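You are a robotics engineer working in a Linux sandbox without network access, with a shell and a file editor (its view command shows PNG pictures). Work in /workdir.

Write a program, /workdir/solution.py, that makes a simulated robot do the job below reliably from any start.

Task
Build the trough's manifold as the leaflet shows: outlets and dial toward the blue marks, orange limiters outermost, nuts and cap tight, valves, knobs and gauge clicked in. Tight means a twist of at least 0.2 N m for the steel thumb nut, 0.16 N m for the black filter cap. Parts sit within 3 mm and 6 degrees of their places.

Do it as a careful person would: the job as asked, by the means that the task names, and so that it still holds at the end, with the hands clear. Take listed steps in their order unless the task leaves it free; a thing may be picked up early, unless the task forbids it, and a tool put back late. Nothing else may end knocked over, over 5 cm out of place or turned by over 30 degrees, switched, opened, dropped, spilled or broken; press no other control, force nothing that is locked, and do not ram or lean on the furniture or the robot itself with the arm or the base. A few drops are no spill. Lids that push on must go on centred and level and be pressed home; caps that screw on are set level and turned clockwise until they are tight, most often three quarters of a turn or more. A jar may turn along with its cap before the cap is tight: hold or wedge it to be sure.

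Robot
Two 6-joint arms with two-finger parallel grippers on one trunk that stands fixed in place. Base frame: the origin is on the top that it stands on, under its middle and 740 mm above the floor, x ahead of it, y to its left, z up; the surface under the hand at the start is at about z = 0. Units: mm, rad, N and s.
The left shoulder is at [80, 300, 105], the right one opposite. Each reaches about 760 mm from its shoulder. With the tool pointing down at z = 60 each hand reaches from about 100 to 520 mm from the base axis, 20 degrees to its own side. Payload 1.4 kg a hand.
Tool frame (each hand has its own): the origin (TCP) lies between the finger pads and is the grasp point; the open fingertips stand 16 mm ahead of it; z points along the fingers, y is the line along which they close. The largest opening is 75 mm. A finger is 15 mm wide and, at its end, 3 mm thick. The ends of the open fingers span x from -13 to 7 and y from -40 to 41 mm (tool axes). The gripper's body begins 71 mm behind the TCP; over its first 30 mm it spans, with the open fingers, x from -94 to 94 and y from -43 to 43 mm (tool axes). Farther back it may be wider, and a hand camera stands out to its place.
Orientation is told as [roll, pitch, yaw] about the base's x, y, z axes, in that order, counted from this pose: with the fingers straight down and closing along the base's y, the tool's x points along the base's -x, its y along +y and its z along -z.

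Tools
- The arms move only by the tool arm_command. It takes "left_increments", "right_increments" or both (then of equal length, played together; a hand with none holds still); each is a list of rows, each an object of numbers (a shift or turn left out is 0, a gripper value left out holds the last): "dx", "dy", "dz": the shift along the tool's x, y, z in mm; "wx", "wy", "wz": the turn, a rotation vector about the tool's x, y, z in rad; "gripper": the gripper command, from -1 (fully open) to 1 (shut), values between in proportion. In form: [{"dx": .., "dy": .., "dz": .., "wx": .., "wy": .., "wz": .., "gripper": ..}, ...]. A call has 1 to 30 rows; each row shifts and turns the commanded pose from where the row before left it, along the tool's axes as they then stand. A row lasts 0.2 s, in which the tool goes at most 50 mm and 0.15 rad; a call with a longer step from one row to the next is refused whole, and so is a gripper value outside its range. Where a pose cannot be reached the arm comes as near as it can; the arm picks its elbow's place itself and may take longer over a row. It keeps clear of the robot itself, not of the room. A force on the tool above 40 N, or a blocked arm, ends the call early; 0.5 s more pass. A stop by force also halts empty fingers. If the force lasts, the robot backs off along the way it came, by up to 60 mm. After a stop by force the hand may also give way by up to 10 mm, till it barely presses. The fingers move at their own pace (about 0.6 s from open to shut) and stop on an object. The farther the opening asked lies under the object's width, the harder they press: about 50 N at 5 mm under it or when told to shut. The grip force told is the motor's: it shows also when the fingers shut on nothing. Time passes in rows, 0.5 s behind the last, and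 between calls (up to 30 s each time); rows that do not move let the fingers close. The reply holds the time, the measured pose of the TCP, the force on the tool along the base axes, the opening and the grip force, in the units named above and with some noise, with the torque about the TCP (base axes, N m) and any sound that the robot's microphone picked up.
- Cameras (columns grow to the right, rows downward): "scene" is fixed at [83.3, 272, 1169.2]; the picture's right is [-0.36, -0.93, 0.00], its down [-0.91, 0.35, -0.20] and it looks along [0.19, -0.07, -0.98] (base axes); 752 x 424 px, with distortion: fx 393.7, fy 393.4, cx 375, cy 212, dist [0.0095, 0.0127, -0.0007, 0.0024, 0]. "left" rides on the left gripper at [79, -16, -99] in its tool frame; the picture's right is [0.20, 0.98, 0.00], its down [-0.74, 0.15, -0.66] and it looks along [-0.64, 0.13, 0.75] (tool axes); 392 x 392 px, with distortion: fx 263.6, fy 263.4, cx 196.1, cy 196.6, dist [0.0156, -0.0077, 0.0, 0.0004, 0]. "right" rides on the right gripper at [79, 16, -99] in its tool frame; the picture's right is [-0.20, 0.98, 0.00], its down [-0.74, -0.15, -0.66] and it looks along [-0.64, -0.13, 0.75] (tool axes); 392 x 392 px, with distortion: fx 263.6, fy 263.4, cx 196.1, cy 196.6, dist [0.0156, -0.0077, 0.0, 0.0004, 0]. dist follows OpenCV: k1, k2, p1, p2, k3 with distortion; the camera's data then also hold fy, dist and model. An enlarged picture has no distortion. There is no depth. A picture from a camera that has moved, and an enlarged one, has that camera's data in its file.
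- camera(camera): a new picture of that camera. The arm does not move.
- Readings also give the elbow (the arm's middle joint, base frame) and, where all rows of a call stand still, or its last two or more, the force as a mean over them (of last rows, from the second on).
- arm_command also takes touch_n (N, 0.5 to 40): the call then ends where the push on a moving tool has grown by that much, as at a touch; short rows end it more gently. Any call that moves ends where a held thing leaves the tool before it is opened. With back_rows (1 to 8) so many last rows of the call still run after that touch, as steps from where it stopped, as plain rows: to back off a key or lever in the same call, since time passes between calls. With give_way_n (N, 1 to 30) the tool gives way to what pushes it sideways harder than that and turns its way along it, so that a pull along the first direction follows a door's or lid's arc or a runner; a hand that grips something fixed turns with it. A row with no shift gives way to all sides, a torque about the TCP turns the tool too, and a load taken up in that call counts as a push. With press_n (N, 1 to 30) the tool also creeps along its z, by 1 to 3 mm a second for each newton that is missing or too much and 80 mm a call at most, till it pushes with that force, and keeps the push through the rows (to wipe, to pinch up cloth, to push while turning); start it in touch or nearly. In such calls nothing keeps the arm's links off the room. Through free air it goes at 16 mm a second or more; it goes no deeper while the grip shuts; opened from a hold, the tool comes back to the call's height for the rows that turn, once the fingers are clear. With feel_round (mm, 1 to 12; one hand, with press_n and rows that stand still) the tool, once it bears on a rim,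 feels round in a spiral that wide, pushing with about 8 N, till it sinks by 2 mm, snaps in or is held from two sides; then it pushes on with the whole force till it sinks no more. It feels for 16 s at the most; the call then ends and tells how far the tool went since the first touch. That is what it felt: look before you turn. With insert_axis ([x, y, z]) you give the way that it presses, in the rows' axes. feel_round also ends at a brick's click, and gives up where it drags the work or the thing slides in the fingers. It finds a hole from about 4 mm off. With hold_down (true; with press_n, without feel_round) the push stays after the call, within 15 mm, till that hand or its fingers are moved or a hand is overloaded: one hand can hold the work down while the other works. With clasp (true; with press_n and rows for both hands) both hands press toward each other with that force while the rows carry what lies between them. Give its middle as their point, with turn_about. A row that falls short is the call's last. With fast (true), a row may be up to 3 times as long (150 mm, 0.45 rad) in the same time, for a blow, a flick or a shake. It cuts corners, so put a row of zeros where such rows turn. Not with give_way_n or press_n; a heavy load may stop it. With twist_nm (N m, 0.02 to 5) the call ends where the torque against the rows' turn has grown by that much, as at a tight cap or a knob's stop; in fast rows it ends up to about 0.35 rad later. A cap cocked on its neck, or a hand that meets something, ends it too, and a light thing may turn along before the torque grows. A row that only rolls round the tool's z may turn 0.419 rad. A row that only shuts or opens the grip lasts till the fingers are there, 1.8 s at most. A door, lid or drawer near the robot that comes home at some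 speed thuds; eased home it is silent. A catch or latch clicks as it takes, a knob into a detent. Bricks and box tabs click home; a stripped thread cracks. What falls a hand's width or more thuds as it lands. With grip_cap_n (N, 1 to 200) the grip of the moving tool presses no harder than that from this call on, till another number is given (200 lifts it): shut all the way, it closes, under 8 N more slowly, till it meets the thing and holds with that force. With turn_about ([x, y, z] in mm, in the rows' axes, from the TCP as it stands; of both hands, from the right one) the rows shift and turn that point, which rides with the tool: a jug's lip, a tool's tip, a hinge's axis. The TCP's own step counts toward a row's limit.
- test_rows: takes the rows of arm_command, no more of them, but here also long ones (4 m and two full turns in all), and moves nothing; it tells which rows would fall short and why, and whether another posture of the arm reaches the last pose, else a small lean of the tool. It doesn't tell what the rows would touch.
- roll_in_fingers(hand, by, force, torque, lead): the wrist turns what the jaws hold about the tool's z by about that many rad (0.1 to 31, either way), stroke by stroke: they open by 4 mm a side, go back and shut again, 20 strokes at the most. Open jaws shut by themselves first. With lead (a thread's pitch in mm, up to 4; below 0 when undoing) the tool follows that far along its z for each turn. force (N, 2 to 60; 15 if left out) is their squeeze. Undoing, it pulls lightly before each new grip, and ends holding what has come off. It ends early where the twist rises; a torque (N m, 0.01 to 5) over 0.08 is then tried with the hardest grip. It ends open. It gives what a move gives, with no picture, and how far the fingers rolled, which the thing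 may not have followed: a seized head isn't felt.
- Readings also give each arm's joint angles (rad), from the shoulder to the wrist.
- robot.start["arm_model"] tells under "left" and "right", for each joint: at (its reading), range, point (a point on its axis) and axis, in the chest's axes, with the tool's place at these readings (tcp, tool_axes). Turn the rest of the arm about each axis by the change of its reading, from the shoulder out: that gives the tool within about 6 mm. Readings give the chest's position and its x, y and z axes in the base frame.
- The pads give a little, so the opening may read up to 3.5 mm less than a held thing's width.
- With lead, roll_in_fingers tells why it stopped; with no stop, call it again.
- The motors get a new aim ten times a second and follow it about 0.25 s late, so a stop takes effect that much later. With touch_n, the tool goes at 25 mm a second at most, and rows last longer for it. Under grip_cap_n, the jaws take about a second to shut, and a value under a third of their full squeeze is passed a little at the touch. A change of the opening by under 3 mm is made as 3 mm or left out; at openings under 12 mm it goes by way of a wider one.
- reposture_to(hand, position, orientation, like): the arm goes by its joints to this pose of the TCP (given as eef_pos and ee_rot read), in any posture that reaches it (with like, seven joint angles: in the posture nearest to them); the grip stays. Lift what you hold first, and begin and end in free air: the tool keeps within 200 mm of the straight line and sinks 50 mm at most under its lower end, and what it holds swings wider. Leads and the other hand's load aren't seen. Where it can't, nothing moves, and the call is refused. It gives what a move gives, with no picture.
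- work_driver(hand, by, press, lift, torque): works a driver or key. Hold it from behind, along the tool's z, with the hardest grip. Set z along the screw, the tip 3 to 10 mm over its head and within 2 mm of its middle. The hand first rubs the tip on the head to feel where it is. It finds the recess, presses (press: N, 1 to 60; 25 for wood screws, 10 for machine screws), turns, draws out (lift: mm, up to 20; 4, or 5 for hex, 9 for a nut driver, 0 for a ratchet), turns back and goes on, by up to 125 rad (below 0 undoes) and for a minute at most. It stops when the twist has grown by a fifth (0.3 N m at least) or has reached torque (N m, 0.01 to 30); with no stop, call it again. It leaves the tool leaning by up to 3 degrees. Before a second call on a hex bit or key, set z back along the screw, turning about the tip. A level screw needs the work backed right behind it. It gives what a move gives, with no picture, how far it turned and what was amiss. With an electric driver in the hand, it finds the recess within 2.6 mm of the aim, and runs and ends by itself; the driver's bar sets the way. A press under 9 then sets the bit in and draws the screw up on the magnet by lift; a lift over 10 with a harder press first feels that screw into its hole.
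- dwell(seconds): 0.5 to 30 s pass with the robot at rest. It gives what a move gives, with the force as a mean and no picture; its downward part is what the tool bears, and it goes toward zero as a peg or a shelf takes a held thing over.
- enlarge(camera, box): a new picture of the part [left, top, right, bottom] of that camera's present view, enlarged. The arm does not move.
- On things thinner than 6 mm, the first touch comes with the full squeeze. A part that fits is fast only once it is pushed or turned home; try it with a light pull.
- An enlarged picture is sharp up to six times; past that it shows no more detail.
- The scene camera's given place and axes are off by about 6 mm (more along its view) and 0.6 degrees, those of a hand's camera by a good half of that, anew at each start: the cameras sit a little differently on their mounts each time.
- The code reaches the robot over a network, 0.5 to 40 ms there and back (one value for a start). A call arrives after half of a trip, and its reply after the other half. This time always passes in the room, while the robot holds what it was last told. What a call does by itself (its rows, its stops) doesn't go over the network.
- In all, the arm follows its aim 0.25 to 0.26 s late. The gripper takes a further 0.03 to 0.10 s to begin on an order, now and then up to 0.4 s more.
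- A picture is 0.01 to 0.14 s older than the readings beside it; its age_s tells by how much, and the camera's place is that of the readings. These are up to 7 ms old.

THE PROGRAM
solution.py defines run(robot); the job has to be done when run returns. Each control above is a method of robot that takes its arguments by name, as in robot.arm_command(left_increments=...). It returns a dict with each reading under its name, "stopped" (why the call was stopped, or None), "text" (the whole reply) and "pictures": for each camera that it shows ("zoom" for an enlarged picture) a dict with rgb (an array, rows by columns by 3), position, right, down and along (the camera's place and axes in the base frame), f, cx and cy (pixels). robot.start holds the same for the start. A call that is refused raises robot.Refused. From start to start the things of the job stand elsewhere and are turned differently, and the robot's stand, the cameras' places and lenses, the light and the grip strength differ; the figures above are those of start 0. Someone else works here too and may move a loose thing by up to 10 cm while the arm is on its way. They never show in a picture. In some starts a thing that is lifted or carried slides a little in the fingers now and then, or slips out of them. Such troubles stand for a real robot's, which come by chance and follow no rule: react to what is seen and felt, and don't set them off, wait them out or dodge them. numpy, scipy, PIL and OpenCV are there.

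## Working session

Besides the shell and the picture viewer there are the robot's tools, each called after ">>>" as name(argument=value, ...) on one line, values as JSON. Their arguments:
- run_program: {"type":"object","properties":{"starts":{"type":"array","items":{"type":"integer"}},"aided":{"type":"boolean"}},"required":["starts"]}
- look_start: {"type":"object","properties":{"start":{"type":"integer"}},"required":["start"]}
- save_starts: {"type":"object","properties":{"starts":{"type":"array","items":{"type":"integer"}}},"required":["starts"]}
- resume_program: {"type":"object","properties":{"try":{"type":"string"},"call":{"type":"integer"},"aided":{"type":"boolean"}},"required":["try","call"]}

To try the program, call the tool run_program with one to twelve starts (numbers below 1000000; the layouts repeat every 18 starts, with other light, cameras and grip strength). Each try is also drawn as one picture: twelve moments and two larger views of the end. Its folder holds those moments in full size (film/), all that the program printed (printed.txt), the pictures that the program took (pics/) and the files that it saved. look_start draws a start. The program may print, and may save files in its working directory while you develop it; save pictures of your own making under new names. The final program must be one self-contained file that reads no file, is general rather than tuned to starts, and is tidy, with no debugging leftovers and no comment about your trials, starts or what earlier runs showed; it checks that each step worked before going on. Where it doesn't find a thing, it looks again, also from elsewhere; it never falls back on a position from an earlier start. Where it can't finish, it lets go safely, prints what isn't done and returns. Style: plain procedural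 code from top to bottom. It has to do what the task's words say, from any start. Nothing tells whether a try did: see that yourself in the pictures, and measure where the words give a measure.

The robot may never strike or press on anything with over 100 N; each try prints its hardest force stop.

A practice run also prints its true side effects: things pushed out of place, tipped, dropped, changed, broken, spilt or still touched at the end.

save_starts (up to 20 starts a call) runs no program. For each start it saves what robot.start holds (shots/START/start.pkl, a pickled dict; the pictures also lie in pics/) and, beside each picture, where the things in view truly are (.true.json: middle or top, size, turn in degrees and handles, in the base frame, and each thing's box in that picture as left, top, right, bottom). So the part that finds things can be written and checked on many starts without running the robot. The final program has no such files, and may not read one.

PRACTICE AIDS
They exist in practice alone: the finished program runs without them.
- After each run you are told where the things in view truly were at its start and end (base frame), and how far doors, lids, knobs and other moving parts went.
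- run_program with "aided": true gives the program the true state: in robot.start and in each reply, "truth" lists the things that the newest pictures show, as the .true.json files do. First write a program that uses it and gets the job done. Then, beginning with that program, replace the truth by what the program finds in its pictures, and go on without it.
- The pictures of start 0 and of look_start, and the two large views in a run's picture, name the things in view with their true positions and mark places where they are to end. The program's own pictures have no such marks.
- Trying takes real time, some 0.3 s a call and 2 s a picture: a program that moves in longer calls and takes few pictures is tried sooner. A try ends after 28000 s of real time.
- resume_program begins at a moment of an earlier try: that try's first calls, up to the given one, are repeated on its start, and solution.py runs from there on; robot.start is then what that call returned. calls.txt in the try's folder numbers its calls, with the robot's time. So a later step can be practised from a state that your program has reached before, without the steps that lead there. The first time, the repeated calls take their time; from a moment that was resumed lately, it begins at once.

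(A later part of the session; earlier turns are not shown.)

>>> run_program(starts=[18,23,28,29,35,43,19,56,24,30,32,34])

```text
start 18: the program ran to its end; ended at 1299 s after 928 calls; force stops 0; side effects: none; picture: runs/033_start18/film.png
truly, at the start (base frame, mm): brass manifold pipe middle [487.0, 276.0, 27.0], turned -89.0 degrees; mesh filter middle [218.0, 644.0, 20.0], turned 132.0 degrees; orange flow limiter middle [511.0, 34.0, 9.0], turned 4.0 degrees; green flow limiter middle [199.0, 125.0, 9.0], turned 92.0 degrees; green flow limiter middle [152.0, -199.0, 9.0], turned -82.0 degrees; orange flow limiter middle [233.0, -52.0, 9.0], turned 38.0 degrees; black filter cap middle [311.0, 714.0, 14.0], turned 152.0 degrees; white valve head middle [409.0, 210.0, 12.0], turned -177.0 degrees; blue valve knob middle [250.0, -158.0, 8.0], turned -70.0 degrees; blue valve knob middle [596.0, -27.0, 8.0], turned -4.0 degrees; white valve head middle [211.0, 183.0, 12.0], turned -10.0 degrees; blue valve knob middle [563.0, -135.0, 8.0], turned -134.0 degrees; white valve head middle [285.0, -9.0, 12.0], turned 51.0 degrees; blue valve knob middle [339.0, -164.0, 8.0], turned 13.0 degrees; pressure gauge middle [58.0, 586.0, 11.0], turned 108.0 degrees; white dryer cover middle [415.0, -365.0, 56.0], turned -90.0 degrees
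truly, at the end (base frame, mm): brass manifold pipe middle [332.0, 260.0, 39.0], turned -90.0 degrees; mesh filter middle [333.0, 379.0, 58.0], turned 130.0 degrees; orange flow limiter middle [335.0, 138.0, 47.0], turned -154.0 degrees; steel thumb nut middle [333.0, 435.0, 33.0], turned 85.0 degrees; black filter cap middle [334.0, 378.0, 70.0], turned -158.0 degrees; white valve head middle [334.0, 230.0, 76.0], turned -138.0 degrees; blue valve knob middle [596.0, -27.0, 8.0], turned -4.0 degrees; white valve head middle [334.0, 184.0, 76.0], turned -153.0 degrees; blue valve knob middle [563.0, -135.0, 8.0], turned -134.0 degrees; white valve head middle [334.0, 276.0, 76.0], turned -128.0 degrees; pressure gauge middle [58.0, 586.0, 11.0], turned 108.0 degrees; air nozzle middle [255.0, -410.0, 21.0], turned -90.0 degrees; white dryer cover middle [415.0, -365.0, 56.0], turned -90.0 degrees; manifold board middle [327.0, 260.0, 18.0], turned -90.0 degrees; teal button cap middle [385.0, -535.0, 10.0], turned -90.0 degrees; brown heater middle [505.0, -525.0, 39.0], turned -90.0 degrees
Setback: the left arm fell short
Setback: no valve can be taken to its place
Setback: no valve can be taken to its place
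Setback: no valve can be taken to its place
Setback: no valve can be taken to its place
Setback: no valve can be taken to its place
Setback: no valve can be taken to its place
Setback: no valve can be taken to its place
Setback: no valve can be taken to its place
Setback: no valve can be taken to its place
Setback: no valve can be taken to its place
NOT DONE 6 valve

start 23: the program ran to its end; ended at 1451 s after 988 calls; force stops 0; side effects: none; picture: runs/033_start23/film.png
truly, at the start (base frame, mm): brass manifold pipe middle [460.0, 314.0, 27.0], turned 83.0 degrees; mesh filter middle [480.0, 620.0, 20.0], turned 171.0 degrees; orange flow limiter middle [598.0, -35.0, 9.0], turned -139.0 degrees; green flow limiter middle [108.0, -60.0, 9.0], turned -30.0 degrees; green flow limiter middle [593.0, -97.0, 9.0], turned -48.0 degrees; orange flow limiter middle [474.0, -198.0, 9.0], turned -108.0 degrees; steel thumb nut middle [232.0, 472.0, 11.0], turned 146.0 degrees; steel thumb nut middle [344.0, 729.0, 11.0], turned 62.0 degrees; black filter cap middle [309.0, 584.0, 14.0], turned -6.0 degrees; white valve head middle [148.0, 117.0, 12.0], turned -66.0 degrees; blue valve knob middle [266.0, -139.0, 8.0], turned 139.0 degrees; white valve head middle [230.0, -29.0, 12.0], turned 180.0 degrees; blue valve knob middle [75.0, 119.0, 8.0], turned -161.0 degrees; white valve head middle [379.0, -171.0, 15.0], turned -168.0 degrees; blue valve knob middle [468.0, 42.0, 8.0], turned 26.0 degrees; white valve head middle [481.0, -70.0, 12.0], turned -115.0 degrees
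truly, at the end (base frame, mm): brass manifold pipe middle [332.0, 261.0, 39.0], turned -90.0 degrees; orange flow limiter middle [334.0, 139.0, 47.0], turned -140.0 degrees; green flow limiter middle [334.0, 231.0, 47.0], turned -31.0 degrees; green flow limiter middle [333.0, 185.0, 47.0], turned -32.0 degrees; steel thumb nut middle [335.0, 85.0, 33.0], turned 167.0 degrees; white valve head middle [148.0, 117.0, 12.0], turned -66.0 degrees; blue valve knob middle [266.0, -139.0, 8.0], turned 139.0 degrees; white valve head middle [230.0, -29.0, 12.0], turned 180.0 degrees; blue valve knob middle [75.0, 119.0, 8.0], turned -161.0 degrees; white valve head middle [379.0, -171.0, 15.0], turned -168.0 degrees; blue valve knob middle [468.0, 42.0, 8.0], turned 26.0 degrees; white valve head middle [481.0, -70.0, 12.0], turned -115.0 degrees; blue valve knob middle [315.0, -41.0, 8.0], turned 144.0 degrees; pressure gauge middle [226.0, 560.0, 11.0], turned 180.0 degrees; air nozzle middle [255.0, -410.0, 21.0], turned -90.0 degrees; manifold board middle [327.0, 260.0, 18.0], turned -90.0 degrees
Setback: stopped in row 4 (left hand): the held thing left the tool; the commanded pose is now the measured one
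Setback: the nut is not where it had been
Setback: the nut is not where it had been
Setback: the limiter does not sit in its place
Setback: no limiter can be taken to its place
Setback: no limiter can be taken to its place
Setback: no limiter can be taken to its place
Setback: no limiter can be taken to its place
Setback: no limiter can be taken to its place
Setback: no limiter can be taken to its place
Setback: no limiter can be taken to its place
Setback: no limiter can be taken to its place
Setback: no limiter can be taken to its place
NOT DONE 10 limiter

start 28: the program ran to its end; ended at 711 s after 536 calls; force stops 0; side effects: none; picture: runs/033_start28/film.png
truly, at the start (base frame, mm): brass manifold pipe middle [460.0, 447.0, 27.0], turned -100.0 degrees; orange flow limiter middle [551.0, -1.0, 9.0], turned 171.0 degrees; green flow limiter middle [260.0, -113.0, 9.0], turned 82.0 degrees; green flow limiter middle [310.0, 93.0, 9.0], turned 165.0 degrees; orange flow limiter middle [77.0, 0.0, 9.0], turned 121.0 degrees; steel thumb nut middle [293.0, 882.0, 11.0], turned 143.0 degrees; white valve head middle [203.0, -39.0, 12.0], turned -91.0 degrees; blue valve knob middle [318.0, -28.0, 8.0], turned 155.0 degrees; white valve head middle [254.0, 29.0, 12.0], turned -164.0 degrees; blue valve knob middle [220.0, 236.0, 8.0], turned -30.0 degrees; blue valve knob middle [154.0, 141.0, 8.0], turned -170.0 degrees; white valve head middle [491.0, 191.0, 12.0], turned -52.0 degrees; blue valve knob middle [348.0, -98.0, 8.0], turned 0.0 degrees; pressure gauge middle [182.0, 380.0, 11.0], turned 145.0 degrees; white dryer cover middle [415.0, -265.0, 56.0], turned -90.0 degrees; manifold board middle [327.0, 360.0, 18.0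], turned -90.0 degrees
truly, at the end (base frame, mm): brass manifold pipe middle [333.0, 360.0, 39.0], turned -90.0 degrees; mesh filter middle [186.0, 522.0, 20.0], turned 32.0 degrees; orange flow limiter middle [551.0, -1.0, 9.0], turned 171.0 degrees; orange flow limiter middle [77.0, 0.0, 9.0], turned 121.0 degrees; steel thumb nut middle [335.0, 535.0, 33.0], turned 170.0 degrees; steel thumb nut middle [293.0, 882.0, 11.0], turned 143.0 degrees; black filter cap middle [302.0, 660.0, 14.0], turned -15.0 degrees; blue valve knob middle [220.0, 236.0, 8.0], turned -30.0 degrees; blue valve knob middle [154.0, 141.0, 8.0], turned -170.0 degrees; pressure gauge middle [182.0, 380.0, 11.0], turned 145.0 degrees; air nozzle middle [255.0, -310.0, 21.0], turned -90.0 degrees; red fuse carrier middle [265.0, -425.0, 16.0], turned -90.0 degrees; manifold board middle [327.0, 360.0, 18.0], turned -90.0 degrees; white dryer cover middle [415.0, -265.0, 56.0], turned -90.0 degrees; teal button cap middle [385.0, -435.0, 10.0], turned -90.0 degrees; brown heater middle [505.0, -425.0, 39.0], turned -90.0 degrees
Setback: the board is not where it had been
Setback: no nut can be taken to its place
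Setback: no nut can be taken to its place
Setback: no nut can be taken to its place
Setback: no nut can be taken to its place
Setback: no nut can be taken to its place
Setback: no nut can be taken to its place
Setback: no nut can be taken to its place
Setback: no nut can be taken to its place
Setback: no nut can be taken to its place
Setback: no nut can be taken to its place
NOT DONE 16 nut

start 29: the program ran to its end; ended at 1866 s after 1324 calls; force stops 0; side effects: none; picture: runs/033_start29/film.png
truly, at the start (base frame, mm): brass manifold pipe middle [453.0, -134.0, 27.0], turned -97.0 degrees; mesh filter middle [72.0, 30.0, 20.0], turned -13.0 degrees; green flow limiter middle [551.0, -407.0, 9.0], turned -79.0 degrees; green flow limiter middle [202.0, -395.0, 9.0], turned 7.0 degrees; orange flow limiter middle [200.0, -430.0, 9.0], turned 60.0 degrees; steel thumb nut middle [540.0, 88.0, 11.0], turned -58.0 degrees; steel thumb nut middle [312.0, 171.0, 11.0], turned 76.0 degrees; black filter cap middle [376.0, 244.0, 14.0], turned 130.0 degrees; white valve head middle [268.0, -383.0, 12.0], turned -150.0 degrees; blue valve knob middle [494.0, -369.0, 8.0], turned -163.0 degrees; white valve head middle [265.0, -450.0, 12.0], turned 80.0 degrees; blue valve knob middle [238.0, -568.0, 8.0], turned -52.0 degrees; blue valve knob middle [324.0, -602.0, 8.0], turned 180.0 degrees; white valve head middle [544.0, -466.0, 12.0], turned -42.0 degrees; blue valve knob middle [526.0, -537.0, 8.0], turned 112.0 degrees; pressure gauge middle [478.0, 240.0, 11.0], turned 5.0 degrees
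truly, at the end (base frame, mm): brass manifold pipe middle [332.0, -139.0, 39.0], turned -90.0 degrees; steel thumb nut middle [334.0, -314.0, 33.0], turned 83.0 degrees; steel thumb nut middle [334.0, 36.0, 33.0], turned 142.0 degrees; black filter cap middle [333.0, -21.0, 70.0], turned -31.0 degrees; white valve head middle [334.0, -215.0, 76.0], turned -140.0 degrees; blue valve knob middle [334.0, -123.0, 92.0], turned -143.0 degrees; white valve head middle [334.0, -123.0, 76.0], turned 161.0 degrees; blue valve knob middle [334.0, -215.0, 92.0], turned 18.0 degrees; white valve head middle [334.0, -261.0, 76.0], turned -73.0 degrees; blue valve knob middle [334.0, -169.0, 92.0], turned -123.0 degrees; white valve head middle [334.0, -169.0, 76.0], turned -90.0 degrees; blue valve knob middle [334.0, -261.0, 92.0], turned 122.0 degrees; pressure gauge middle [333.0, -73.0, 88.0], turned -90.0 degrees; manifold board middle [326.0, -139.0, 18.0], turned -90.0 degrees
Setback: the valve is not where it had been
BUILT

start 35: the program ran to its end; ended at 375 s after 303 calls; force stops 0; side effects: none; picture: runs/033_start35/film.png
truly, at the start (base frame, mm): brass manifold pipe middle [481.0, -16.0, 27.0], turned -91.0 degrees; mesh filter middle [337.0, 307.0, 20.0], turned -67.0 degrees; green flow limiter middle [410.0, -187.0, 9.0], turned -164.0 degrees; green flow limiter middle [559.0, -268.0, 9.0], turned -54.0 degrees; orange flow limiter middle [546.0, -386.0, 9.0], turned 75.0 degrees; steel thumb nut middle [443.0, 219.0, 11.0], turned 157.0 degrees; steel thumb nut middle [288.0, 299.0, 11.0], turned -98.0 degrees; black filter cap middle [190.0, 170.0, 14.0], turned 4.0 degrees; blue valve knob middle [518.0, -497.0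, 8.0], turned -63.0 degrees; white valve head middle [624.0, -349.0, 12.0], turned -168.0 degrees; blue valve knob middle [154.0, -455.0, 8.0], turned -81.0 degrees; white valve head middle [478.0, -346.0, 12.0], turned -103.0 degrees; blue valve knob middle [296.0, -310.0, 8.0], turned -40.0 degrees; white valve head middle [623.0, -424.0, 12.0], turned 159.0 degrees; blue valve knob middle [465.0, -249.0, 8.0], turned 155.0 degrees; pressure gauge middle [423.0, 342.0, 11.0], turned -123.0 degrees
truly, at the end (base frame, mm): brass manifold pipe middle [333.0, -41.0, 39.0], turned -90.0 degrees; green flow limiter middle [410.0, -187.0, 9.0], turned -164.0 degrees; green flow limiter middle [559.0, -268.0, 9.0], turned -54.0 degrees; orange flow limiter middle [546.0, -386.0, 9.0], turned 75.0 degrees; steel thumb nut middle [288.0, 299.0, 11.0], turned -98.0 degrees; black filter cap middle [190.0, 170.0, 14.0], turned 4.0 degrees; blue valve knob middle [518.0, -497.0, 8.0], turned -63.0 degrees; white valve head middle [624.0, -349.0, 12.0], turned -168.0 degrees; blue valve knob middle [154.0, -455.0, 8.0], turned -81.0 degrees; white valve head middle [478.0, -346.0, 12.0], turned -103.0 degrees; blue valve knob middle [296.0, -310.0, 8.0], turned -40.0 degrees; white valve head middle [623.0, -424.0, 12.0], turned 159.0 degrees; blue valve knob middle [465.0, -249.0, 8.0], turned 155.0 degrees; manifold board middle [327.0, -40.0, 18.0], turned -90.0 degrees; manifold leaflet middle [639.0, -26.0, 133.0], turned -90.0 degrees
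Setback: the left arm fell short
Setback: no free way for the left arm
Setback: no free way for the left arm
Setback: no free way for the left arm
Setback: no free way for the left arm
Setback: no free way for the left arm
Setback: no free way for the left arm
Setback: no free way for the left arm
Setback: no free way for the left arm
Setback: no free way for the left arm
NOT DONE 17 nut
Setback: no free way for the left arm
Setback: no free way for the left arm
Setback: no free way for the left arm
Setback: no free way for the left arm
Setback: no free way for the left arm
Setback: no free way for the left arm
Setback: no free way for the left arm
Setback: no free way for the left arm
Setback: no free way for the left arm
Setback: no free way for the left arm
not clear

start 43: the program ran to its end; ended at 1957 s after 1436 calls; force stops 1, the hardest at 46 N; side effects: none; picture: runs/033_start43/film.png
truly, at the start (base frame, mm): brass manifold pipe middle [435.0, 29.0, 27.0], turned -88.0 degrees; mesh filter middle [543.0, 263.0, 20.0], turned 164.0 degrees; orange flow limiter middle [59.0, -168.0, 9.0], turned -17.0 degrees; green flow limiter middle [290.0, -355.0, 9.0], turned -67.0 degrees; green flow limiter middle [121.0, -70.0, 9.0], turned -21.0 degrees; orange flow limiter middle [239.0, -233.0, 9.0], turned -78.0 degrees; steel thumb nut middle [423.0, 389.0, 11.0], turned -159.0 degrees; steel thumb nut middle [364.0, 124.0, 11.0], turned 18.0 degrees; black filter cap middle [240.0, 440.0, 14.0], turned 142.0 degrees; white valve head middle [491.0, -397.0, 12.0], turned -8.0 degrees; blue valve knob middle [583.0, -253.0, 8.0], turned -168.0 degrees; white valve head middle [424.0, -199.0, 12.0], turned -14.0 degrees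; blue valve knob middle [427.0, -380.0, 8.0], turned 130.0 degrees; white valve head middle [476.0, -269.0, 12.0], turned 71.0 degrees; blue valve knob middle [219.0, -397.0, 8.0], turned -111.0 degrees; white valve head middle [131.0, -197.0, 12.0], turned -39.0 degrees
truly, at the end (base frame, mm): brass manifold pipe middle [284.0, 9.0, 39.0], turned -90.0 degrees; mesh filter middle [286.0, 127.0, 58.0], turned 110.0 degrees; steel thumb nut middle [287.0, 184.0, 33.0], turned 81.0 degrees; black filter cap middle [286.0, 127.0, 70.0], turned 141.0 degrees; blue valve knob middle [286.0, 25.0, 92.0], turned -124.0 degrees; pressure gauge middle [286.0, 75.0, 88.0], turned -89.0 degrees; manifold board middle [278.0, 10.0, 18.0], turned -90.0 degrees; white dryer cover middle [365.0, -615.0, 56.0], turned -90.0 degrees
Setback: the nut is not where it had been
Setback: the right arm fell short
Setback: stopped in row 3 (right hand): the force on the tool passed its limit at 46 N (the readings are from after the stop) (hand on the robot's body); the commanded pose is now the measured one
Setback: the right arm fell short
Setback: the right arm fell short
BUILT

start 19: the program ran to its end; ended at 1936 s after 1405 calls; force stops 0; side effects: none; picture: runs/033_start19/film.png
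truly, at the start (base frame, mm): brass manifold pipe middle [416.0, 334.0, 27.0], turned -98.0 degrees; mesh filter middle [229.0, 724.0, 20.0], turned 162.0 degrees; orange flow limiter middle [391.0, 99.0, 9.0], turned 97.0 degrees; green flow limiter middle [157.0, 320.0, 9.0], turned -65.0 degrees; green flow limiter middle [121.0, 200.0, 9.0], turned -112.0 degrees; orange flow limiter middle [-12.0, 149.0, 9.0], turned -118.0 degrees; steel thumb nut middle [158.0, 770.0, 11.0], turned 65.0 degrees; steel thumb nut middle [118.0, 581.0, 11.0], turned -137.0 degrees; black filter cap middle [536.0, 608.0, 14.0], turned -173.0 degrees; white valve head middle [329.0, 50.0, 15.0], turned -159.0 degrees; blue valve knob middle [505.0, -59.0, 8.0], turned 70.0 degrees; white valve head middle [164.0, 46.0, 12.0], turned -180.0 degrees; blue valve knob middle [56.0, -161.0, 8.0], turned -39.0 degrees; white valve head middle [96.0, 119.0, 12.0], turned -36.0 degrees; blue valve knob middle [491.0, 64.0, 8.0], turned 76.0 degrees; white valve head middle [303.0, -168.0, 12.0], turned 15.0 degrees
truly, at the end (base frame, mm): brass manifold pipe middle [282.0, 310.0, 39.0], turned -90.0 degrees; green flow limiter middle [284.0, 234.0, 47.0], turned 166.0 degrees; orange flow limiter middle [283.0, 188.0, 47.0], turned 53.0 degrees; steel thumb nut middle [285.0, 134.0, 33.0], turned 173.0 degrees; steel thumb nut middle [284.0, 484.0, 33.0], turned 145.0 degrees; black filter cap middle [283.0, 428.0, 70.0], turned -169.0 degrees; white valve head middle [284.0, 234.0, 76.0], turned -129.0 degrees; blue valve knob middle [284.0, 280.0, 92.0], turned -150.0 degrees; white valve head middle [284.0, 280.0, 76.0], turned -177.0 degrees; blue valve knob middle [284.0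, 188.0, 92.0], turned 9.0 degrees; white valve head middle [284.0, 188.0, 76.0], turned -160.0 degrees; blue valve knob middle [283.0, 326.0, 92.0], turned -113.0 degrees; white valve head middle [283.0, 326.0, 76.0], turned -45.0 degrees; blue valve knob middle [284.0, 234.0, 92.0], turned 109.0 degrees; pressure gauge middle [283.0, 376.0, 88.0], turned -90.0 degrees; air nozzle middle [205.0, -360.0, 21.0], turned -90.0 degrees
Setback: the right arm fell short
Setback: the right arm fell short
Setback: the left arm fell short
Setback: the left arm fell short
Setback: the left arm fell short
Setback: the left arm fell short
Setback: the left arm fell short
Setback: the left arm fell short
Setback: the left arm fell short
Setback: stopped in row 8 (right hand): the arm was blocked (arm near the robot's body); the commanded pose is now the measured one
Setback: the left arm fell short
BUILT

start 56: the program ran to its end; ended at 1745 s after 1206 calls; force stops 0; side effects: mf valve2 is still touched; picture: runs/033_start56/film.png
truly, at the start (base frame, mm): brass manifold pipe middle [447.0, 287.0, 27.0], turned -90.0 degrees; mesh filter middle [342.0, 539.0, 20.0], turned 107.0 degrees; orange flow limiter middle [219.0, 141.0, 9.0], turned -174.0 degrees; green flow limiter middle [338.0, -30.0, 9.0], turned -173.0 degrees; green flow limiter middle [325.0, -128.0, 9.0], turned -57.0 degrees; orange flow limiter middle [577.0, -82.0, 9.0], turned 6.0 degrees; steel thumb nut middle [200.0, 263.0, 11.0], turned 167.0 degrees; steel thumb nut middle [579.0, 515.0, 11.0], turned 151.0 degrees; black filter cap middle [274.0, 616.0, 14.0], turned 101.0 degrees; white valve head middle [474.0, -83.0, 12.0], turned 108.0 degrees; blue valve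 knob middle [245.0, -123.0, 8.0], turned 70.0 degrees; white valve head middle [110.0, 201.0, 12.0], turned -70.0 degrees; blue valve knob middle [187.0, -41.0, 8.0], turned 133.0 degrees; white valve head middle [226.0, 92.0, 12.0], turned 80.0 degrees; blue valve knob middle [146.0, 126.0, 8.0], turned 125.0 degrees; white valve head middle [490.0, 38.0, 12.0], turned -94.0 degrees
truly, at the end (base frame, mm): brass manifold pipe middle [334.0, 260.0, 39.0], turned -90.0 degrees; orange flow limiter middle [335.0, 276.0, 47.0], turned 126.0 degrees; green flow limiter middle [335.0, 230.0, 47.0], turned -176.0 degrees; orange flow limiter middle [336.0, 138.0, 47.0], turned -94.0 degrees; steel thumb nut middle [336.0, 435.0, 33.0], turned 174.0 degrees; steel thumb nut middle [335.0, 85.0, 33.0], turned -109.0 degrees; black filter cap middle [335.0, 378.0, 70.0], turned 101.0 degrees; white valve head middle [335.0, 184.0, 76.0], turned -119.0 degrees; blue valve knob middle [245.0, -123.0, 8.0], turned 70.0 degrees; white valve head middle [117.0, 203.0, 12.0], turned 23.0 degrees; blue valve knob middle [187.0, -41.0, 8.0], turned 133.0 degrees; white valve head middle [335.0, 230.0, 76.0], turned -159.0 degrees; blue valve knob middle [146.0, 126.0, 8.0], turned 125.0 degrees; white valve head middle [335.0, 276.0, 76.0], turned -130.0 degrees; blue valve knob middle [385.0, -219.0, 8.0], turned -105.0 degrees; pressure gauge middle [187.0, 555.0, 11.0], turned -16.0 degrees
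Setback: the nut does not sit in its place
Setback: the right arm fell short
Setback: the left arm fell short
Setback: the left arm fell short
Setback: the left arm fell short
Setback: the left arm fell short
Setback: the left arm fell short
Setback: the left arm fell short
Setback: the left arm fell short
Setback: the left arm fell short
Setback: the left arm fell short
Setback: the left arm fell short
NOT DONE 6 valve
Setback: the left arm fell short
Setback: the left arm fell short
Setback: the left arm fell short
Setback: the left arm fell short
Setback: the left arm fell short
Setback: the left arm fell short
Setback: the left arm fell short
Setback: the left arm fell short
Setback: the left arm fell short
Setback: the left arm fell short
not clear

start 24: the program ran to its end; ended at 2019 s after 1433 calls; force stops 0; side effects: none; picture: runs/033_start24/film.png
truly, at the start (base frame, mm): brass manifold pipe middle [480.0, 67.0, 27.0], turned -91.0 degrees; mesh filter middle [503.0, 302.0, 20.0], turned -4.0 degrees; orange flow limiter middle [181.0, 3.0, 9.0], turned 117.0 degrees; green flow limiter middle [503.0, -393.0, 9.0], turned -151.0 degrees; green flow limiter middle [549.0, -246.0, 9.0], turned -33.0 degrees; orange flow limiter middle [170.0, -317.0, 9.0], turned 97.0 degrees; steel thumb nut middle [258.0, 324.0, 11.0], turned 119.0 degrees; black filter cap middle [142.0, 216.0, 14.0], turned 66.0 degrees; white valve head middle [495.0, -343.0, 12.0], turned -68.0 degrees; blue valve knob middle [222.0, 80.0, 8.0], turned -41.0 degrees; white valve head middle [220.0, -362.0, 12.0], turned -22.0 degrees; blue valve knob middle [237.0, -149.0, 8.0], turned 84.0 degrees; blue valve knob middle [114.0, -47.0, 8.0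], turned 11.0 degrees; white valve head middle [482.0, -232.0, 12.0], turned 171.0 degrees; blue valve knob middle [303.0, -314.0, 8.0], turned -97.0 degrees; pressure gauge middle [327.0, 385.0, 11.0], turned -76.0 degrees
truly, at the end (base frame, mm): brass manifold pipe middle [334.0, 59.0, 39.0], turned -90.0 degrees; orange flow limiter middle [335.0, 76.0, 47.0], turned -136.0 degrees; green flow limiter middle [335.0, 30.0, 47.0], turned 16.0 degrees; steel thumb nut middle [336.0, -116.0, 33.0], turned 132.0 degrees; white valve head middle [335.0, 75.0, 76.0], turned 159.0 degrees; blue valve knob middle [336.0, -17.0, 93.0], turned -151.0 degrees; white valve head middle [336.0, -63.0, 76.0], turned -141.0 degrees; blue valve knob middle [335.0, 75.0, 92.0], turned 96.0 degrees; blue valve knob middle [336.0, 29.0, 92.0], turned 61.0 degrees; white valve head middle [336.0, -17.0, 76.0], turned 158.0 degrees; blue valve knob middle [336.0, -63.0, 92.0], turned -167.0 degrees; pressure gauge middle [335.0, 125.0, 88.0], turned -91.0 degrees; manifold board middle [327.0, 59.0, 18.0], turned -90.0 degrees; white dryer cover middle [415.0, -565.0, 56.0], turned -90.0 degrees; air nozzle middle [255.0, -610.0, 21.0], turned -90.0 degrees
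Setback: the nut is not where it had been
Setback: the limiter is not where it had been
BUILT

start 30: the program ran to its end; ended at 1485 s after 1124 calls; force stops 0; side effects: none; picture: runs/033_start30/film.png
truly, at the start (base frame, mm): brass manifold pipe middle [406.0, 218.0, 27.0], turned -89.0 degrees; mesh filter middle [416.0, 444.0, 20.0], turned 3.0 degrees; orange flow limiter middle [179.0, -218.0, 9.0], turned 52.0 degrees; green flow limiter middle [185.0, -154.0, 9.0], turned -67.0 degrees; green flow limiter middle [477.0, -74.0, 9.0], turned 3.0 degrees; orange flow limiter middle [431.0, -14.0, 9.0], turned 160.0 degrees; steel thumb nut middle [46.0, 496.0, 11.0], turned 70.0 degrees; black filter cap middle [541.0, 508.0, 14.0], turned 25.0 degrees; white valve head middle [-4.0, -137.0, 12.0], turned -42.0 degrees; blue valve knob middle [276.0, -268.0, 8.0], turned 31.0 degrees; white valve head middle [172.0, 109.0, 12.0], turned 104.0 degrees; blue valve knob middle [182.0, -32.0, 8.0], turned -39.0 degrees; white valve head middle [459.0, -231.0, 12.0], turned 51.0 degrees; blue valve knob middle [275.0, -173.0, 8.0], turned 93.0 degrees; white valve head middle [425.0, -69.0, 12.0], turned -23.0 degrees; blue valve knob middle [533.0, -116.0, 8.0], turned -44.0 degrees
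truly, at the end (base frame, mm): brass manifold pipe middle [283.0, 211.0, 39.0], turned -90.0 degrees; mesh filter middle [284.0, 330.0, 58.0], turned 7.0 degrees; orange flow limiter middle [179.0, -218.0, 9.0], turned 52.0 degrees; green flow limiter middle [185.0, -154.0, 9.0], turned -67.0 degrees; green flow limiter middle [477.0, -74.0, 9.0], turned 3.0 degrees; orange flow limiter middle [431.0, -14.0, 9.0], turned 160.0 degrees; steel thumb nut middle [285.0, 385.0, 33.0], turned 63.0 degrees; steel thumb nut middle [285.0, 35.0, 33.0], turned 129.0 degrees; black filter cap middle [541.0, 508.0, 14.0], turned 25.0 degrees; white valve head middle [-4.0, -137.0, 12.0], turned -42.0 degrees; white valve head middle [172.0, 109.0, 12.0], turned 104.0 degrees; blue valve knob middle [182.0, -32.0, 8.0], turned -39.0 degrees; white valve head middle [459.0, -231.0, 12.0], turned 51.0 degrees; blue valve knob middle [275.0, -173.0, 8.0], turned 93.0 degrees; white valve head middle [425.0, -69.0, 12.0], turned -23.0 degrees; blue valve knob middle [533.0, -116.0, 8.0], turned -44.0 degrees
Setback: the left arm fell short
Setback: no free way for the left arm
Setback: no free way for the left arm
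Setback: no free way for the left arm
Setback: no free way for the left arm
Setback: no free way for the left arm
Setback: no free way for the left arm
Setback: no free way for the left arm
Setback: no free way for the left arm
Setback: no free way for the left arm
NOT DONE 14 cap
Setback: no free way for the left arm
Setback: no free way for the left arm
Setback: no free way for the left arm
Setback: no free way for the left arm
Setback: no free way for the left arm
Setback: no free way for the left arm
Setback: no free way for the left arm
Setback: no free way for the left arm
Setback: no free way for the left arm
Setback: no free way for the left arm
not clear

start 32: the program ran to its end; ended at 3783 s after 3132 calls; force stops 0; side effects: none; picture: runs/033_start32/film.png
truly, at the start (base frame, mm): brass manifold pipe middle [472.0, 404.0, 27.0], turned -84.0 degrees; orange flow limiter middle [210.0, 263.0, 9.0], turned -68.0 degrees; green flow limiter middle [202.0, -9.0, 9.0], turned -94.0 degrees; green flow limiter middle [641.0, 81.0, 9.0], turned -156.0 degrees; orange flow limiter middle [455.0, 143.0, 9.0], turned 22.0 degrees; steel thumb nut middle [99.0, 593.0, 11.0], turned 148.0 degrees; white valve head middle [167.0, 85.0, 12.0], turned -115.0 degrees; blue valve knob middle [322.0, 111.0, 8.0], turned 1.0 degrees; blue valve knob middle [327.0, -48.0, 8.0], turned -139.0 degrees; white valve head middle [96.0, -62.0, 12.0], turned 175.0 degrees; blue valve knob middle [111.0, 129.0, 8.0], turned 90.0 degrees; blue valve knob middle [149.0, 14.0, 8.0], turned -88.0 degrees; pressure gauge middle [277.0, 833.0, 11.0], turned 54.0 degrees; white dryer cover middle [415.0, -265.0, 56.0], turned -90.0 degrees; manifold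 board middle [327.0, 360.0, 18.0], turned -90.0 degrees; air nozzle middle [255.0, -310.0, 21.0], turned -90.0 degrees
truly, at the end (base frame, mm): brass manifold pipe middle [332.0, 361.0, 39.0], turned -90.0 degrees; steel thumb nut middle [335.0, 535.0, 33.0], turned 154.0 degrees; black filter cap middle [334.0, 479.0, 70.0], turned 66.0 degrees; pressure gauge middle [169.0, 240.0, 17.0], turned 58.0 degrees; air nozzle middle [255.0, -310.0, 21.0], turned -90.0 degrees; red fuse carrier middle [265.0, -425.0, 16.0], turned -90.0 degrees; manifold board middle [327.0, 360.0, 18.0], turned -90.0 degrees; white dryer cover middle [415.0, -265.0, 56.0], turned -90.0 degrees; teal button cap middle [385.0, -435.0, 10.0], turned -90.0 degrees; brown heater middle [505.0, -425.0, 39.0], turned -90.0 degrees; dryer wall plate middle [357.0, -610.0, 41.0], turned -90.0 degrees
Setback: the left arm fell short
Setback: the left arm fell short
Setback: the gauge does not sit in its place
Setback: the gauge does not sit in its place
Setback: the gauge does not sit in its place
Setback: the gauge does not sit in its place
Setback: the gauge is not where it had been
Setback: the gauge is not where it had been
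Setback: no gauge can be taken to its place
Setback: no gauge can be taken to its place
Setback: no gauge can be taken to its place
Setback: no gauge can be taken to its place
NOT DONE 1 gauge

start 34: the program ran to its end; ended at 1046 s after 542 calls; force stops 0; side effects: none; picture: runs/033_start34/film.png
truly, at the start (base frame, mm): brass manifold pipe middle [485.0, -52.0, 27.0], turned -89.0 degrees; mesh filter middle [340.0, 416.0, 20.0], turned -63.0 degrees; orange flow limiter middle [97.0, -453.0, 9.0], turned 173.0 degrees; green flow limiter middle [182.0, -513.0, 9.0], turned -154.0 degrees; green flow limiter middle [281.0, -543.0, 9.0], turned -78.0 degrees; orange flow limiter middle [238.0, -364.0, 9.0], turned -43.0 degrees; steel thumb nut middle [250.0, 229.0, 11.0], turned 155.0 degrees; steel thumb nut middle [189.0, 145.0, 11.0], turned 130.0 degrees; black filter cap middle [525.0, 279.0, 14.0], turned -132.0 degrees; white valve head middle [261.0, -428.0, 12.0], turned 154.0 degrees; blue valve knob middle [295.0, -342.0, 8.0], turned -57.0 degrees; white valve head middle [154.0, -310.0, 12.0], turned 71.0 degrees; blue valve knob middle [518.0, -300.0, 8.0], turned -18.0 degrees; white valve head middle [536.0, -398.0, 12.0], turned 111.0 degrees; blue valve knob middle [87.0, -155.0, 8.0], turned -90.0 degrees; white valve head middle [332.0, -466.0, 12.0], turned -79.0 degrees
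truly, at the end (base frame, mm): brass manifold pipe middle [331.0, -40.0, 39.0], turned -89.0 degrees; mesh filter middle [340.0, 416.0, 20.0], turned -63.0 degrees; orange flow limiter middle [97.0, -453.0, 9.0], turned 173.0 degrees; green flow limiter middle [182.0, -513.0, 9.0], turned -154.0 degrees; green flow limiter middle [281.0, -543.0, 9.0], turned -78.0 degrees; orange flow limiter middle [238.0, -364.0, 9.0], turned -43.0 degrees; steel thumb nut middle [413.0, 146.0, 17.0], turned 13.0 degrees; steel thumb nut middle [328.0, 136.0, 33.0], turned 138.0 degrees; black filter cap middle [525.0, 279.0, 14.0], turned -132.0 degrees; white valve head middle [261.0, -428.0, 12.0], turned 154.0 degrees; blue valve knob middle [295.0, -342.0, 8.0], turned -57.0 degrees; white valve head middle [154.0, -310.0, 12.0], turned 71.0 degrees; blue valve knob middle [518.0, -300.0, 8.0], turned -18.0 degrees; white valve head middle [536.0, -398.0, 12.0], turned 111.0 degrees; blue valve knob middle [87.0, -155.0, 8.0], turned -90.0 degrees; white valve head middle [332.0, -466.0, 12.0], turned -79.0 degrees
Setback: the nut does not sit in its place
Setback: no nut can be taken to its place
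Setback: no nut can be taken to its place
Setback: no nut can be taken to its place
Setback: no nut can be taken to its place
Setback: no nut can be taken to its place
Setback: no nut can be taken to its place
Setback: no nut can be taken to its place
Setback: no nut can be taken to its place
Setback: no nut can be taken to its place
Setback: no nut can be taken to its place
NOT DONE 16 nut
```

```bash
cd /workdir; for s in 18 35 43 19 56 30 32; do echo "== $s"; grep -a halted runs/033_start$s/trace.txt | cut -c1-420 | uniq | head -7; done
```

```text
== 18
  halted None ["left hand out of reach, approached as far as the arm can: row 1 (row 1: the arm can't take that pose from this posture; short by 0.0 mm and 0.07 rad)"] [-0.79, 0.27, 1.79, 1.06, 0.0, 1.63]
  halted None ["left hand out of reach, approached as far as the arm can: row 1 (row 1: the arm can't take that pose from this posture; short by 0.0 mm and 0.052 rad)"] [-0.79, 0.27, 1.8, 1.05, 0.01, 1.64]
  halted None ["left hand out of reach, approached as far as the arm can: row 4 (row 4: the arm would meet the robot's body; short by 11.0 mm and 0.017 rad)"] [-1.0, -0.83, 2.73, 0.68, -0.48, -0.79]
== 35
  halted None ["left hand out of reach, approached as far as the arm can: row 1 (row 1: the arm can't take that pose from this posture; short by 0.0 mm and 0.052 rad)"] [-0.87, 0.56, 1.34, 1.1, -0.22, -0.85]
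  halted None ['left hand out of reach, approached as far as the arm can: row 2 (row 2: joint 4 at its end (1 is at the shoulder); short by 21.0 mm and 0.035 rad)'] [-1.06, 0.88, 0.4, 1.54, -0.15, -1.79]
== 43
  halted None ["right hand out of reach, approached as far as the arm can: row 1 (row 1: the arm can't take that pose from this posture; short by 0.0 mm and 0.052 rad)"] [0.41, 0.03, 2.09, 0.97, 0.03, 1.11]
  halted None ["right hand out of reach, approached as far as the arm can: row 2 (row 2: the arm would meet the robot's body; short by 4.0 mm and 0.035 rad)"] [1.32, -0.52, 2.55, 1.02, 0.02, 1.26]
  halted stopped in row 3 (right hand): the force on the tool passed its limit at 46 N (the readings are from after the stop) (hand on the robot's body); the commanded pose is now the measured one [] [1.96, -0.62, 2.45, 1.27, 0.0, -1.6]
  halted None ["right hand out of reach, approached as far as the arm can: row 3 (row 3: the arm would meet the robot's body; short by 4.0 mm and 0.035 rad)"] [1.37, -0.42, 2.51, 0.97, -0.0, 0.78]
  halted None ["right hand out of reach, approached as far as the arm can: row 2 (row 2: the arm would meet the robot's body; short by 3.0 mm and 0.017 rad)"] [1.58, -0.37, 2.54, 1.01, 0.22, -0.93]
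== 19
  halted None ['right hand out of reach, approached as far as the arm can: row 19 (row 19: the arm would meet the other arm; short by 8.0 mm and 0.052 rad)'] [1.29, 0.73, 1.16, 0.39, 0.62, 0.82]
  halted None ['right hand out of reach, approached as far as the arm can: row 2 (row 2: the arm would meet the other arm; short by 14.0 mm and 0.0 rad)'] [1.29, 0.73, 1.15, 0.4, 0.62, 0.82]
  halted None ["left hand out of reach, approached as far as the arm can: row 2 (row 2: the arm would meet the robot's body; short by 10.0 mm and 0.017 rad)"] [-2.05, -0.61, 2.63, 1.02, -0.29, 1.68]
  halted None ["left hand out of reach, approached as far as the arm can: row 2 (row 2: the arm would meet the robot's body; short by 7.0 mm and 0.017 rad)"] [-2.05, -0.62, 2.65, 0.95, -0.71, -1.44]
  halted None ["left hand out of reach, approached as far as the arm can: row 1 (row 1: the arm would meet the robot's body; short by 12.0 mm and 0.0 rad)"] [-1.39, 0.78, 0.99, 1.38, 0.24, -1.44]
  halted None ["left hand out of reach, approached as far as the arm can: row 1 (row 1: the arm would meet the robot's body; short by 12.0 mm and 0.0 rad)"] [-1.39, 0.68, 1.21, 1.23, 0.25, -1.78]
  halted None ["left hand out of reach, approached as far as the arm can: row 1 (row 1: the arm would meet the robot's body; short by 8.0 mm and 0.0 rad)"] [-1.24, 0.77, 1.15, 1.27, 0.6, -1.44]
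== 56
  halted None ['right hand out of reach, approached as far as the arm can: row 19 (row 19: the arm would meet the other arm; short by 5.0 mm and 0.017 rad)'] [1.29, 0.75, 0.85, 0.84, 0.51, 0.59]
  halted None ["left hand out of reach, approached as far as the arm can: row 2 (row 2: the arm would meet the robot's body; short by 5.0 mm and 0.0 rad)"] [-0.26, 0.0, 2.46, 1.17, 0.34, -0.52]
  halted None ["left hand out of reach, approached as far as the arm can: row 1 (row 1: the arm would meet the robot's body; short by 4.0 mm and 0.017 rad)"] [-0.26, -0.05, 2.37, 1.34, 0.34, -0.51]
  halted None ["left hand out of reach, approached as far as the arm can: row 6 (row 6: the arm would meet the robot's body; short by 9.0 mm and 0.122 rad)"] [-0.26, -0.14, 2.39, 1.32, 0.35, -0.52]
  halted None ["left hand out of reach, approached as far as the arm can: row 6 (row 6: the arm would meet the robot's body; short by 11.0 mm and 0.14 rad)"] [-0.26, -0.17, 2.4, 1.31, 0.35, -0.51]
  halted None ["left hand out of reach, approached as far as the arm can: row 14 (row 14: the arm would meet the robot's body; short by 15.0 mm and 0.105 rad)"] [-0.36, -0.13, 2.43, 1.35, 0.47, -0.37]
  halted None ["left hand out of reach, approached as far as the arm can: row 7 (row 7: the arm would meet the robot's body; short by 7.0 mm and 0.087 rad)"] [-0.28, -0.11, 2.39, 1.32, 0.36, -0.5]
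== 30
  halted stopped in row 6 (left hand): the held thing left the tool; the commanded pose is now the measured one [] [-0.95, 0.43, 1.55, 1.02, 0.04, 0.3]
  halted None ['left hand out of reach, approached as far as the arm can: row 1 (row 1: the arm is stretched; short by 4.0 mm and 0.017 rad)'] [3.0, -0.15, 0.71, 4.78, 0.22, 2.12]
== 32
  halted None ["left hand out of reach, approached as far as the arm can: row 3 (row 3: the arm would meet the robot's body; short by 3.0 mm and 0.035 rad)"] [1.22, -0.52, 2.5, 1.09, -0.01, -0.5]
  halted None ["left hand out of reach, approached as far as the arm can: row 2 (row 2: the arm would meet the robot's body; short by 4.0 mm and 0.035 rad)"] [1.32, -0.58, 2.51, 1.11, -0.01, -0.76]
```

```bash
cd /workdir; cat dev/tr.py; grep -an "CHECKPOINT 12" runs/033_start56/trace.txt; awk '/CHECKPOINT 12/,0' runs/033_start56/trace.txt | cut -c1-200 | head -30; echo; awk '/CHECKPOINT 04/,0' runs/033_start30/trace.txt | cut -c1-200 | head -60
```

```text
"""compact trace: tr.py run [from-step [to-step]]"""
import sys,re
L=open(f'/workdir/runs/{sys.argv[1]}/trace.txt').read().split('\n')
a=int(sys.argv[2]) if len(sys.argv)>2 else 0;b=int(sys.argv[3]) if len(sys.argv)>3 else (a if len(sys.argv)>2 else 99)
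step=-1;out=[]
for l in L:
    m=re.match(r'=== CHECKPOINT (\d+)(\w+) t (\S+)',l)
    if m: step=int(m[1])
    if not a<=step<=b: continue
    if m: out.append(f'\n== {m[1]}{m[2]} {m[3]}');continue
    idx=re.findall(r'#(\d+)',l);l=re.sub(r'#\d+','',l).strip();l=re.sub(r'\[ +','[',re.sub(r' +',' ',l)).replace(' ]',']')
    n=[float(x) for x in re.findall(r'-?\d+\.?\d*',l)];i='#'+idx[-1] if idx else ''
    w=l.split(' ')[0]
    if w=='settled': out.append('~')
    elif w=='twist': out.append('' if min(n[:2])<12 else f'T{n[0]:.0f}/{n[1]:.0f}')
    elif w=='held': out.append('h' if max(map(abs,n[:3]))<1.2 and n[6]>.6 else f'{i}h{n[:3]}{max(map(abs,n[3:6])):.0f},{n[6]}'.replace(' ',''))
    elif w=='site': out.append('s' if max(map(abs,n[:3]))<1.5 and n[6]>.6 and n[7]>45 else f'{i}s{n[:3]}{n[6]},{n[7]:.0f}'.replace(' ',''))
    elif w=='gripped': out.append(f'g{n[0]}')
    elif l: out.append(i+l+';')
print(' '.join(o for o in out if o))
547:=== CHECKPOINT 12valve t 1595.8 cpu 229
=== CHECKPOINT 12valve t 1595.8 cpu 229
valve left 1.7 [116.3 185.4  11.9] 90 90 39 29 1595.8
#382  see valve [ 1.7 -1.1  1.9] 0.81 0.95 125
  settled [ 1.5  1.1 -0. ] [ 9.  5. -4.  2. -3.  5.]
  down [-2.  -1.8 -4.3]
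  gripped valve 35.7 44.7
  halted None ["left hand out of reach, approached as far as the arm can: row 2 (row 2: the arm would meet the robot's body; short by 5.0 mm and 0.0 rad)"] [-0.26, 0.0, 2.46, 1.17, 0.34, -0.52]
!! Setback: the left arm fell short @ 1642.1 pic 383
  halted None ["left hand out of reach, approached as far as the arm can: row 1 (row 1: the arm would meet the robot's body; short by 4.0 mm and 0.017 rad)"] [-0.26, -0.05, 2.37, 1.34, 0.34, -0.51]
!! Setback: the left arm fell short @ 1646.2 pic 383
  halted None ["left hand out of reach, approached as far as the arm can: row 6 (row 6: the arm would meet the robot's body; short by 9.0 mm and 0.122 rad)"] [-0.26, -0.14, 2.39, 1.32, 0.35, -0.52]
!! Setback: the left arm fell short @ 1652.0 pic 383
  halted None ["left hand out of reach, approached as far as the arm can: row 6 (row 6: the arm would meet the robot's body; short by 11.0 mm and 0.14 rad)"] [-0.26, -0.17, 2.4, 1.31, 0.35, -0.51]
!! Setback: the left arm fell short @ 1657.7 pic 383
  halted None ["left hand out of reach, approached as far as the arm can: row 14 (row 14: the arm would meet the robot's body; short by 15.0 mm and 0.105 rad)"] [-0.36, -0.13, 2.43, 1.35, 0.47, -0.37]
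!! Setback: the left arm fell short @ 1665.3 pic 383
  halted None ["left hand out of reach, approached as far as the arm can: row 7 (row 7: the arm would meet the robot's body; short by 7.0 mm and 0.087 rad)"] [-0.28, -0.11, 2.39, 1.32, 0.36, -0.5]
!! Setback: the left arm fell short @ 1671.2 pic 383
  halted None ["left hand out of reach, approached as far as the arm can: row 14 (row 14: the arm would meet the robot's body; short by 5.0 mm and 0.07 rad)"] [-0.26, -0.07, 2.38, 1.31, 0.35, -0.53]
!! Setback: the left arm fell short @ 1678.6 pic 383
  halted None ["left hand out of reach, approached as far as the arm can: row 11 (row 11: the arm would meet the robot's body; short by 3.0 mm and 0.017 rad)"] [-0.27, -0.08, 2.37, 1.31, 0.35, -0.49]
!! Setback: the left arm fell short @ 1685.2 pic 383
  halted None ["left hand out of reach, approached as far as the arm can: row 14 (row 14: the arm would meet the robot's body; short by 7.0 mm and 0.052 rad)"] [-0.21, -0.11, 2.38, 1.33, 0.32, -0.52]
!! Setback: the left arm fell short @ 1692.5 pic 383
  halted None ["left hand out of reach, approached as far as the arm can: row 12 (row 12: the arm would meet the robot's body; short by 10.0 mm and 0.14 rad)"] [-0.27, -0.17, 2.41, 1.31, 0.35, -0.52]
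!! Setback: the left arm fell short @ 1699.9 pic 383
!! NOT DONE 6 valve @ 1699.9 pic 383
#383  held [ 1.8 -1.   1.7] [-12.   0.  -5.] 0.81 124 35.7
  settled [ 4.  -3.3  4.9] [ -5. -31. -12.   7.  11.  -6.]
  settled [ 1.7 -1.8  2.3] [-9. -9. -9.  6.  3. -5.]

=== CHECKPOINT 04cap t 1418.1 cpu 523
cap left 2.3 [541.6 510.9   0. ] 0 0 10 10 1418.1
  halted None ['left hand out of reach, approached as far as the arm can: row 1 (row 1: the arm is stretched; short by 4.0 mm and 0.017 rad)'] [3.0, -0.15, 0.71, 4.78, 0.22, 2.12]
!! Setback: the left arm fell short @ 1424.3 pic 622
cap left 2.2 [541.6 510.9   0. ] 0 0 10 10 1426.3
!! Setback: no free way for the left arm @ 1426.3 pic 622
cap left 2.4 [541.6 510.9   0. ] 0 0 10 10 1428.6
!! Setback: no free way for the left arm @ 1428.6 pic 622
cap left 1.9 [541.6 510.9   0. ] 0 0 10 10 1430.9
!! Setback: no free way for the left arm @ 1430.9 pic 622
cap left 1.7 [541.6 510.9   0. ] 0 0 0 0 1433.2
!! Setback: no free way for the left arm @ 1433.2 pic 622
cap left 1.6 [541.6 510.9   0. ] 0 0 0 0 1435.5
!! Setback: no free way for the left arm @ 1435.5 pic 622
cap left 2.3 [541.6 510.9   0. ] 0 0 20 20 1437.8
!! Setback: no free way for the left arm @ 1437.8 pic 622
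cap left 1.7 [541.6 510.9   0. ] 0 0 20 20 1440.1
!! Setback: no free way for the left arm @ 1440.1 pic 622
cap left 1.6 [541.6 510.9   0. ] 0 0 0 0 1442.4
!! Setback: no free way for the left arm @ 1442.4 pic 622
cap left 2.0 [541.6 510.9   0. ] 0 0 10 10 1444.7
!! Setback: no free way for the left arm @ 1444.7 pic 622
!! NOT DONE 14 cap @ 1444.7 pic 622
!! Setback: no free way for the left arm @ 1447.2 pic 622
!! Setback: no free way for the left arm @ 1451.4 pic 622
!! Setback: no free way for the left arm @ 1455.6 pic 622
!! Setback: no free way for the left arm @ 1459.8 pic 622
!! Setback: no free way for the left arm @ 1464.1 pic 622
!! Setback: no free way for the left arm @ 1468.3 pic 622
!! Setback: no free way for the left arm @ 1472.5 pic 622
!! Setback: no free way for the left arm @ 1476.8 pic 622
!! Setback: no free way for the left arm @ 1481.0 pic 622
!! Setback: no free way for the left arm @ 1485.2 pic 622
!! not clear @ 1485.2 pic 622
```

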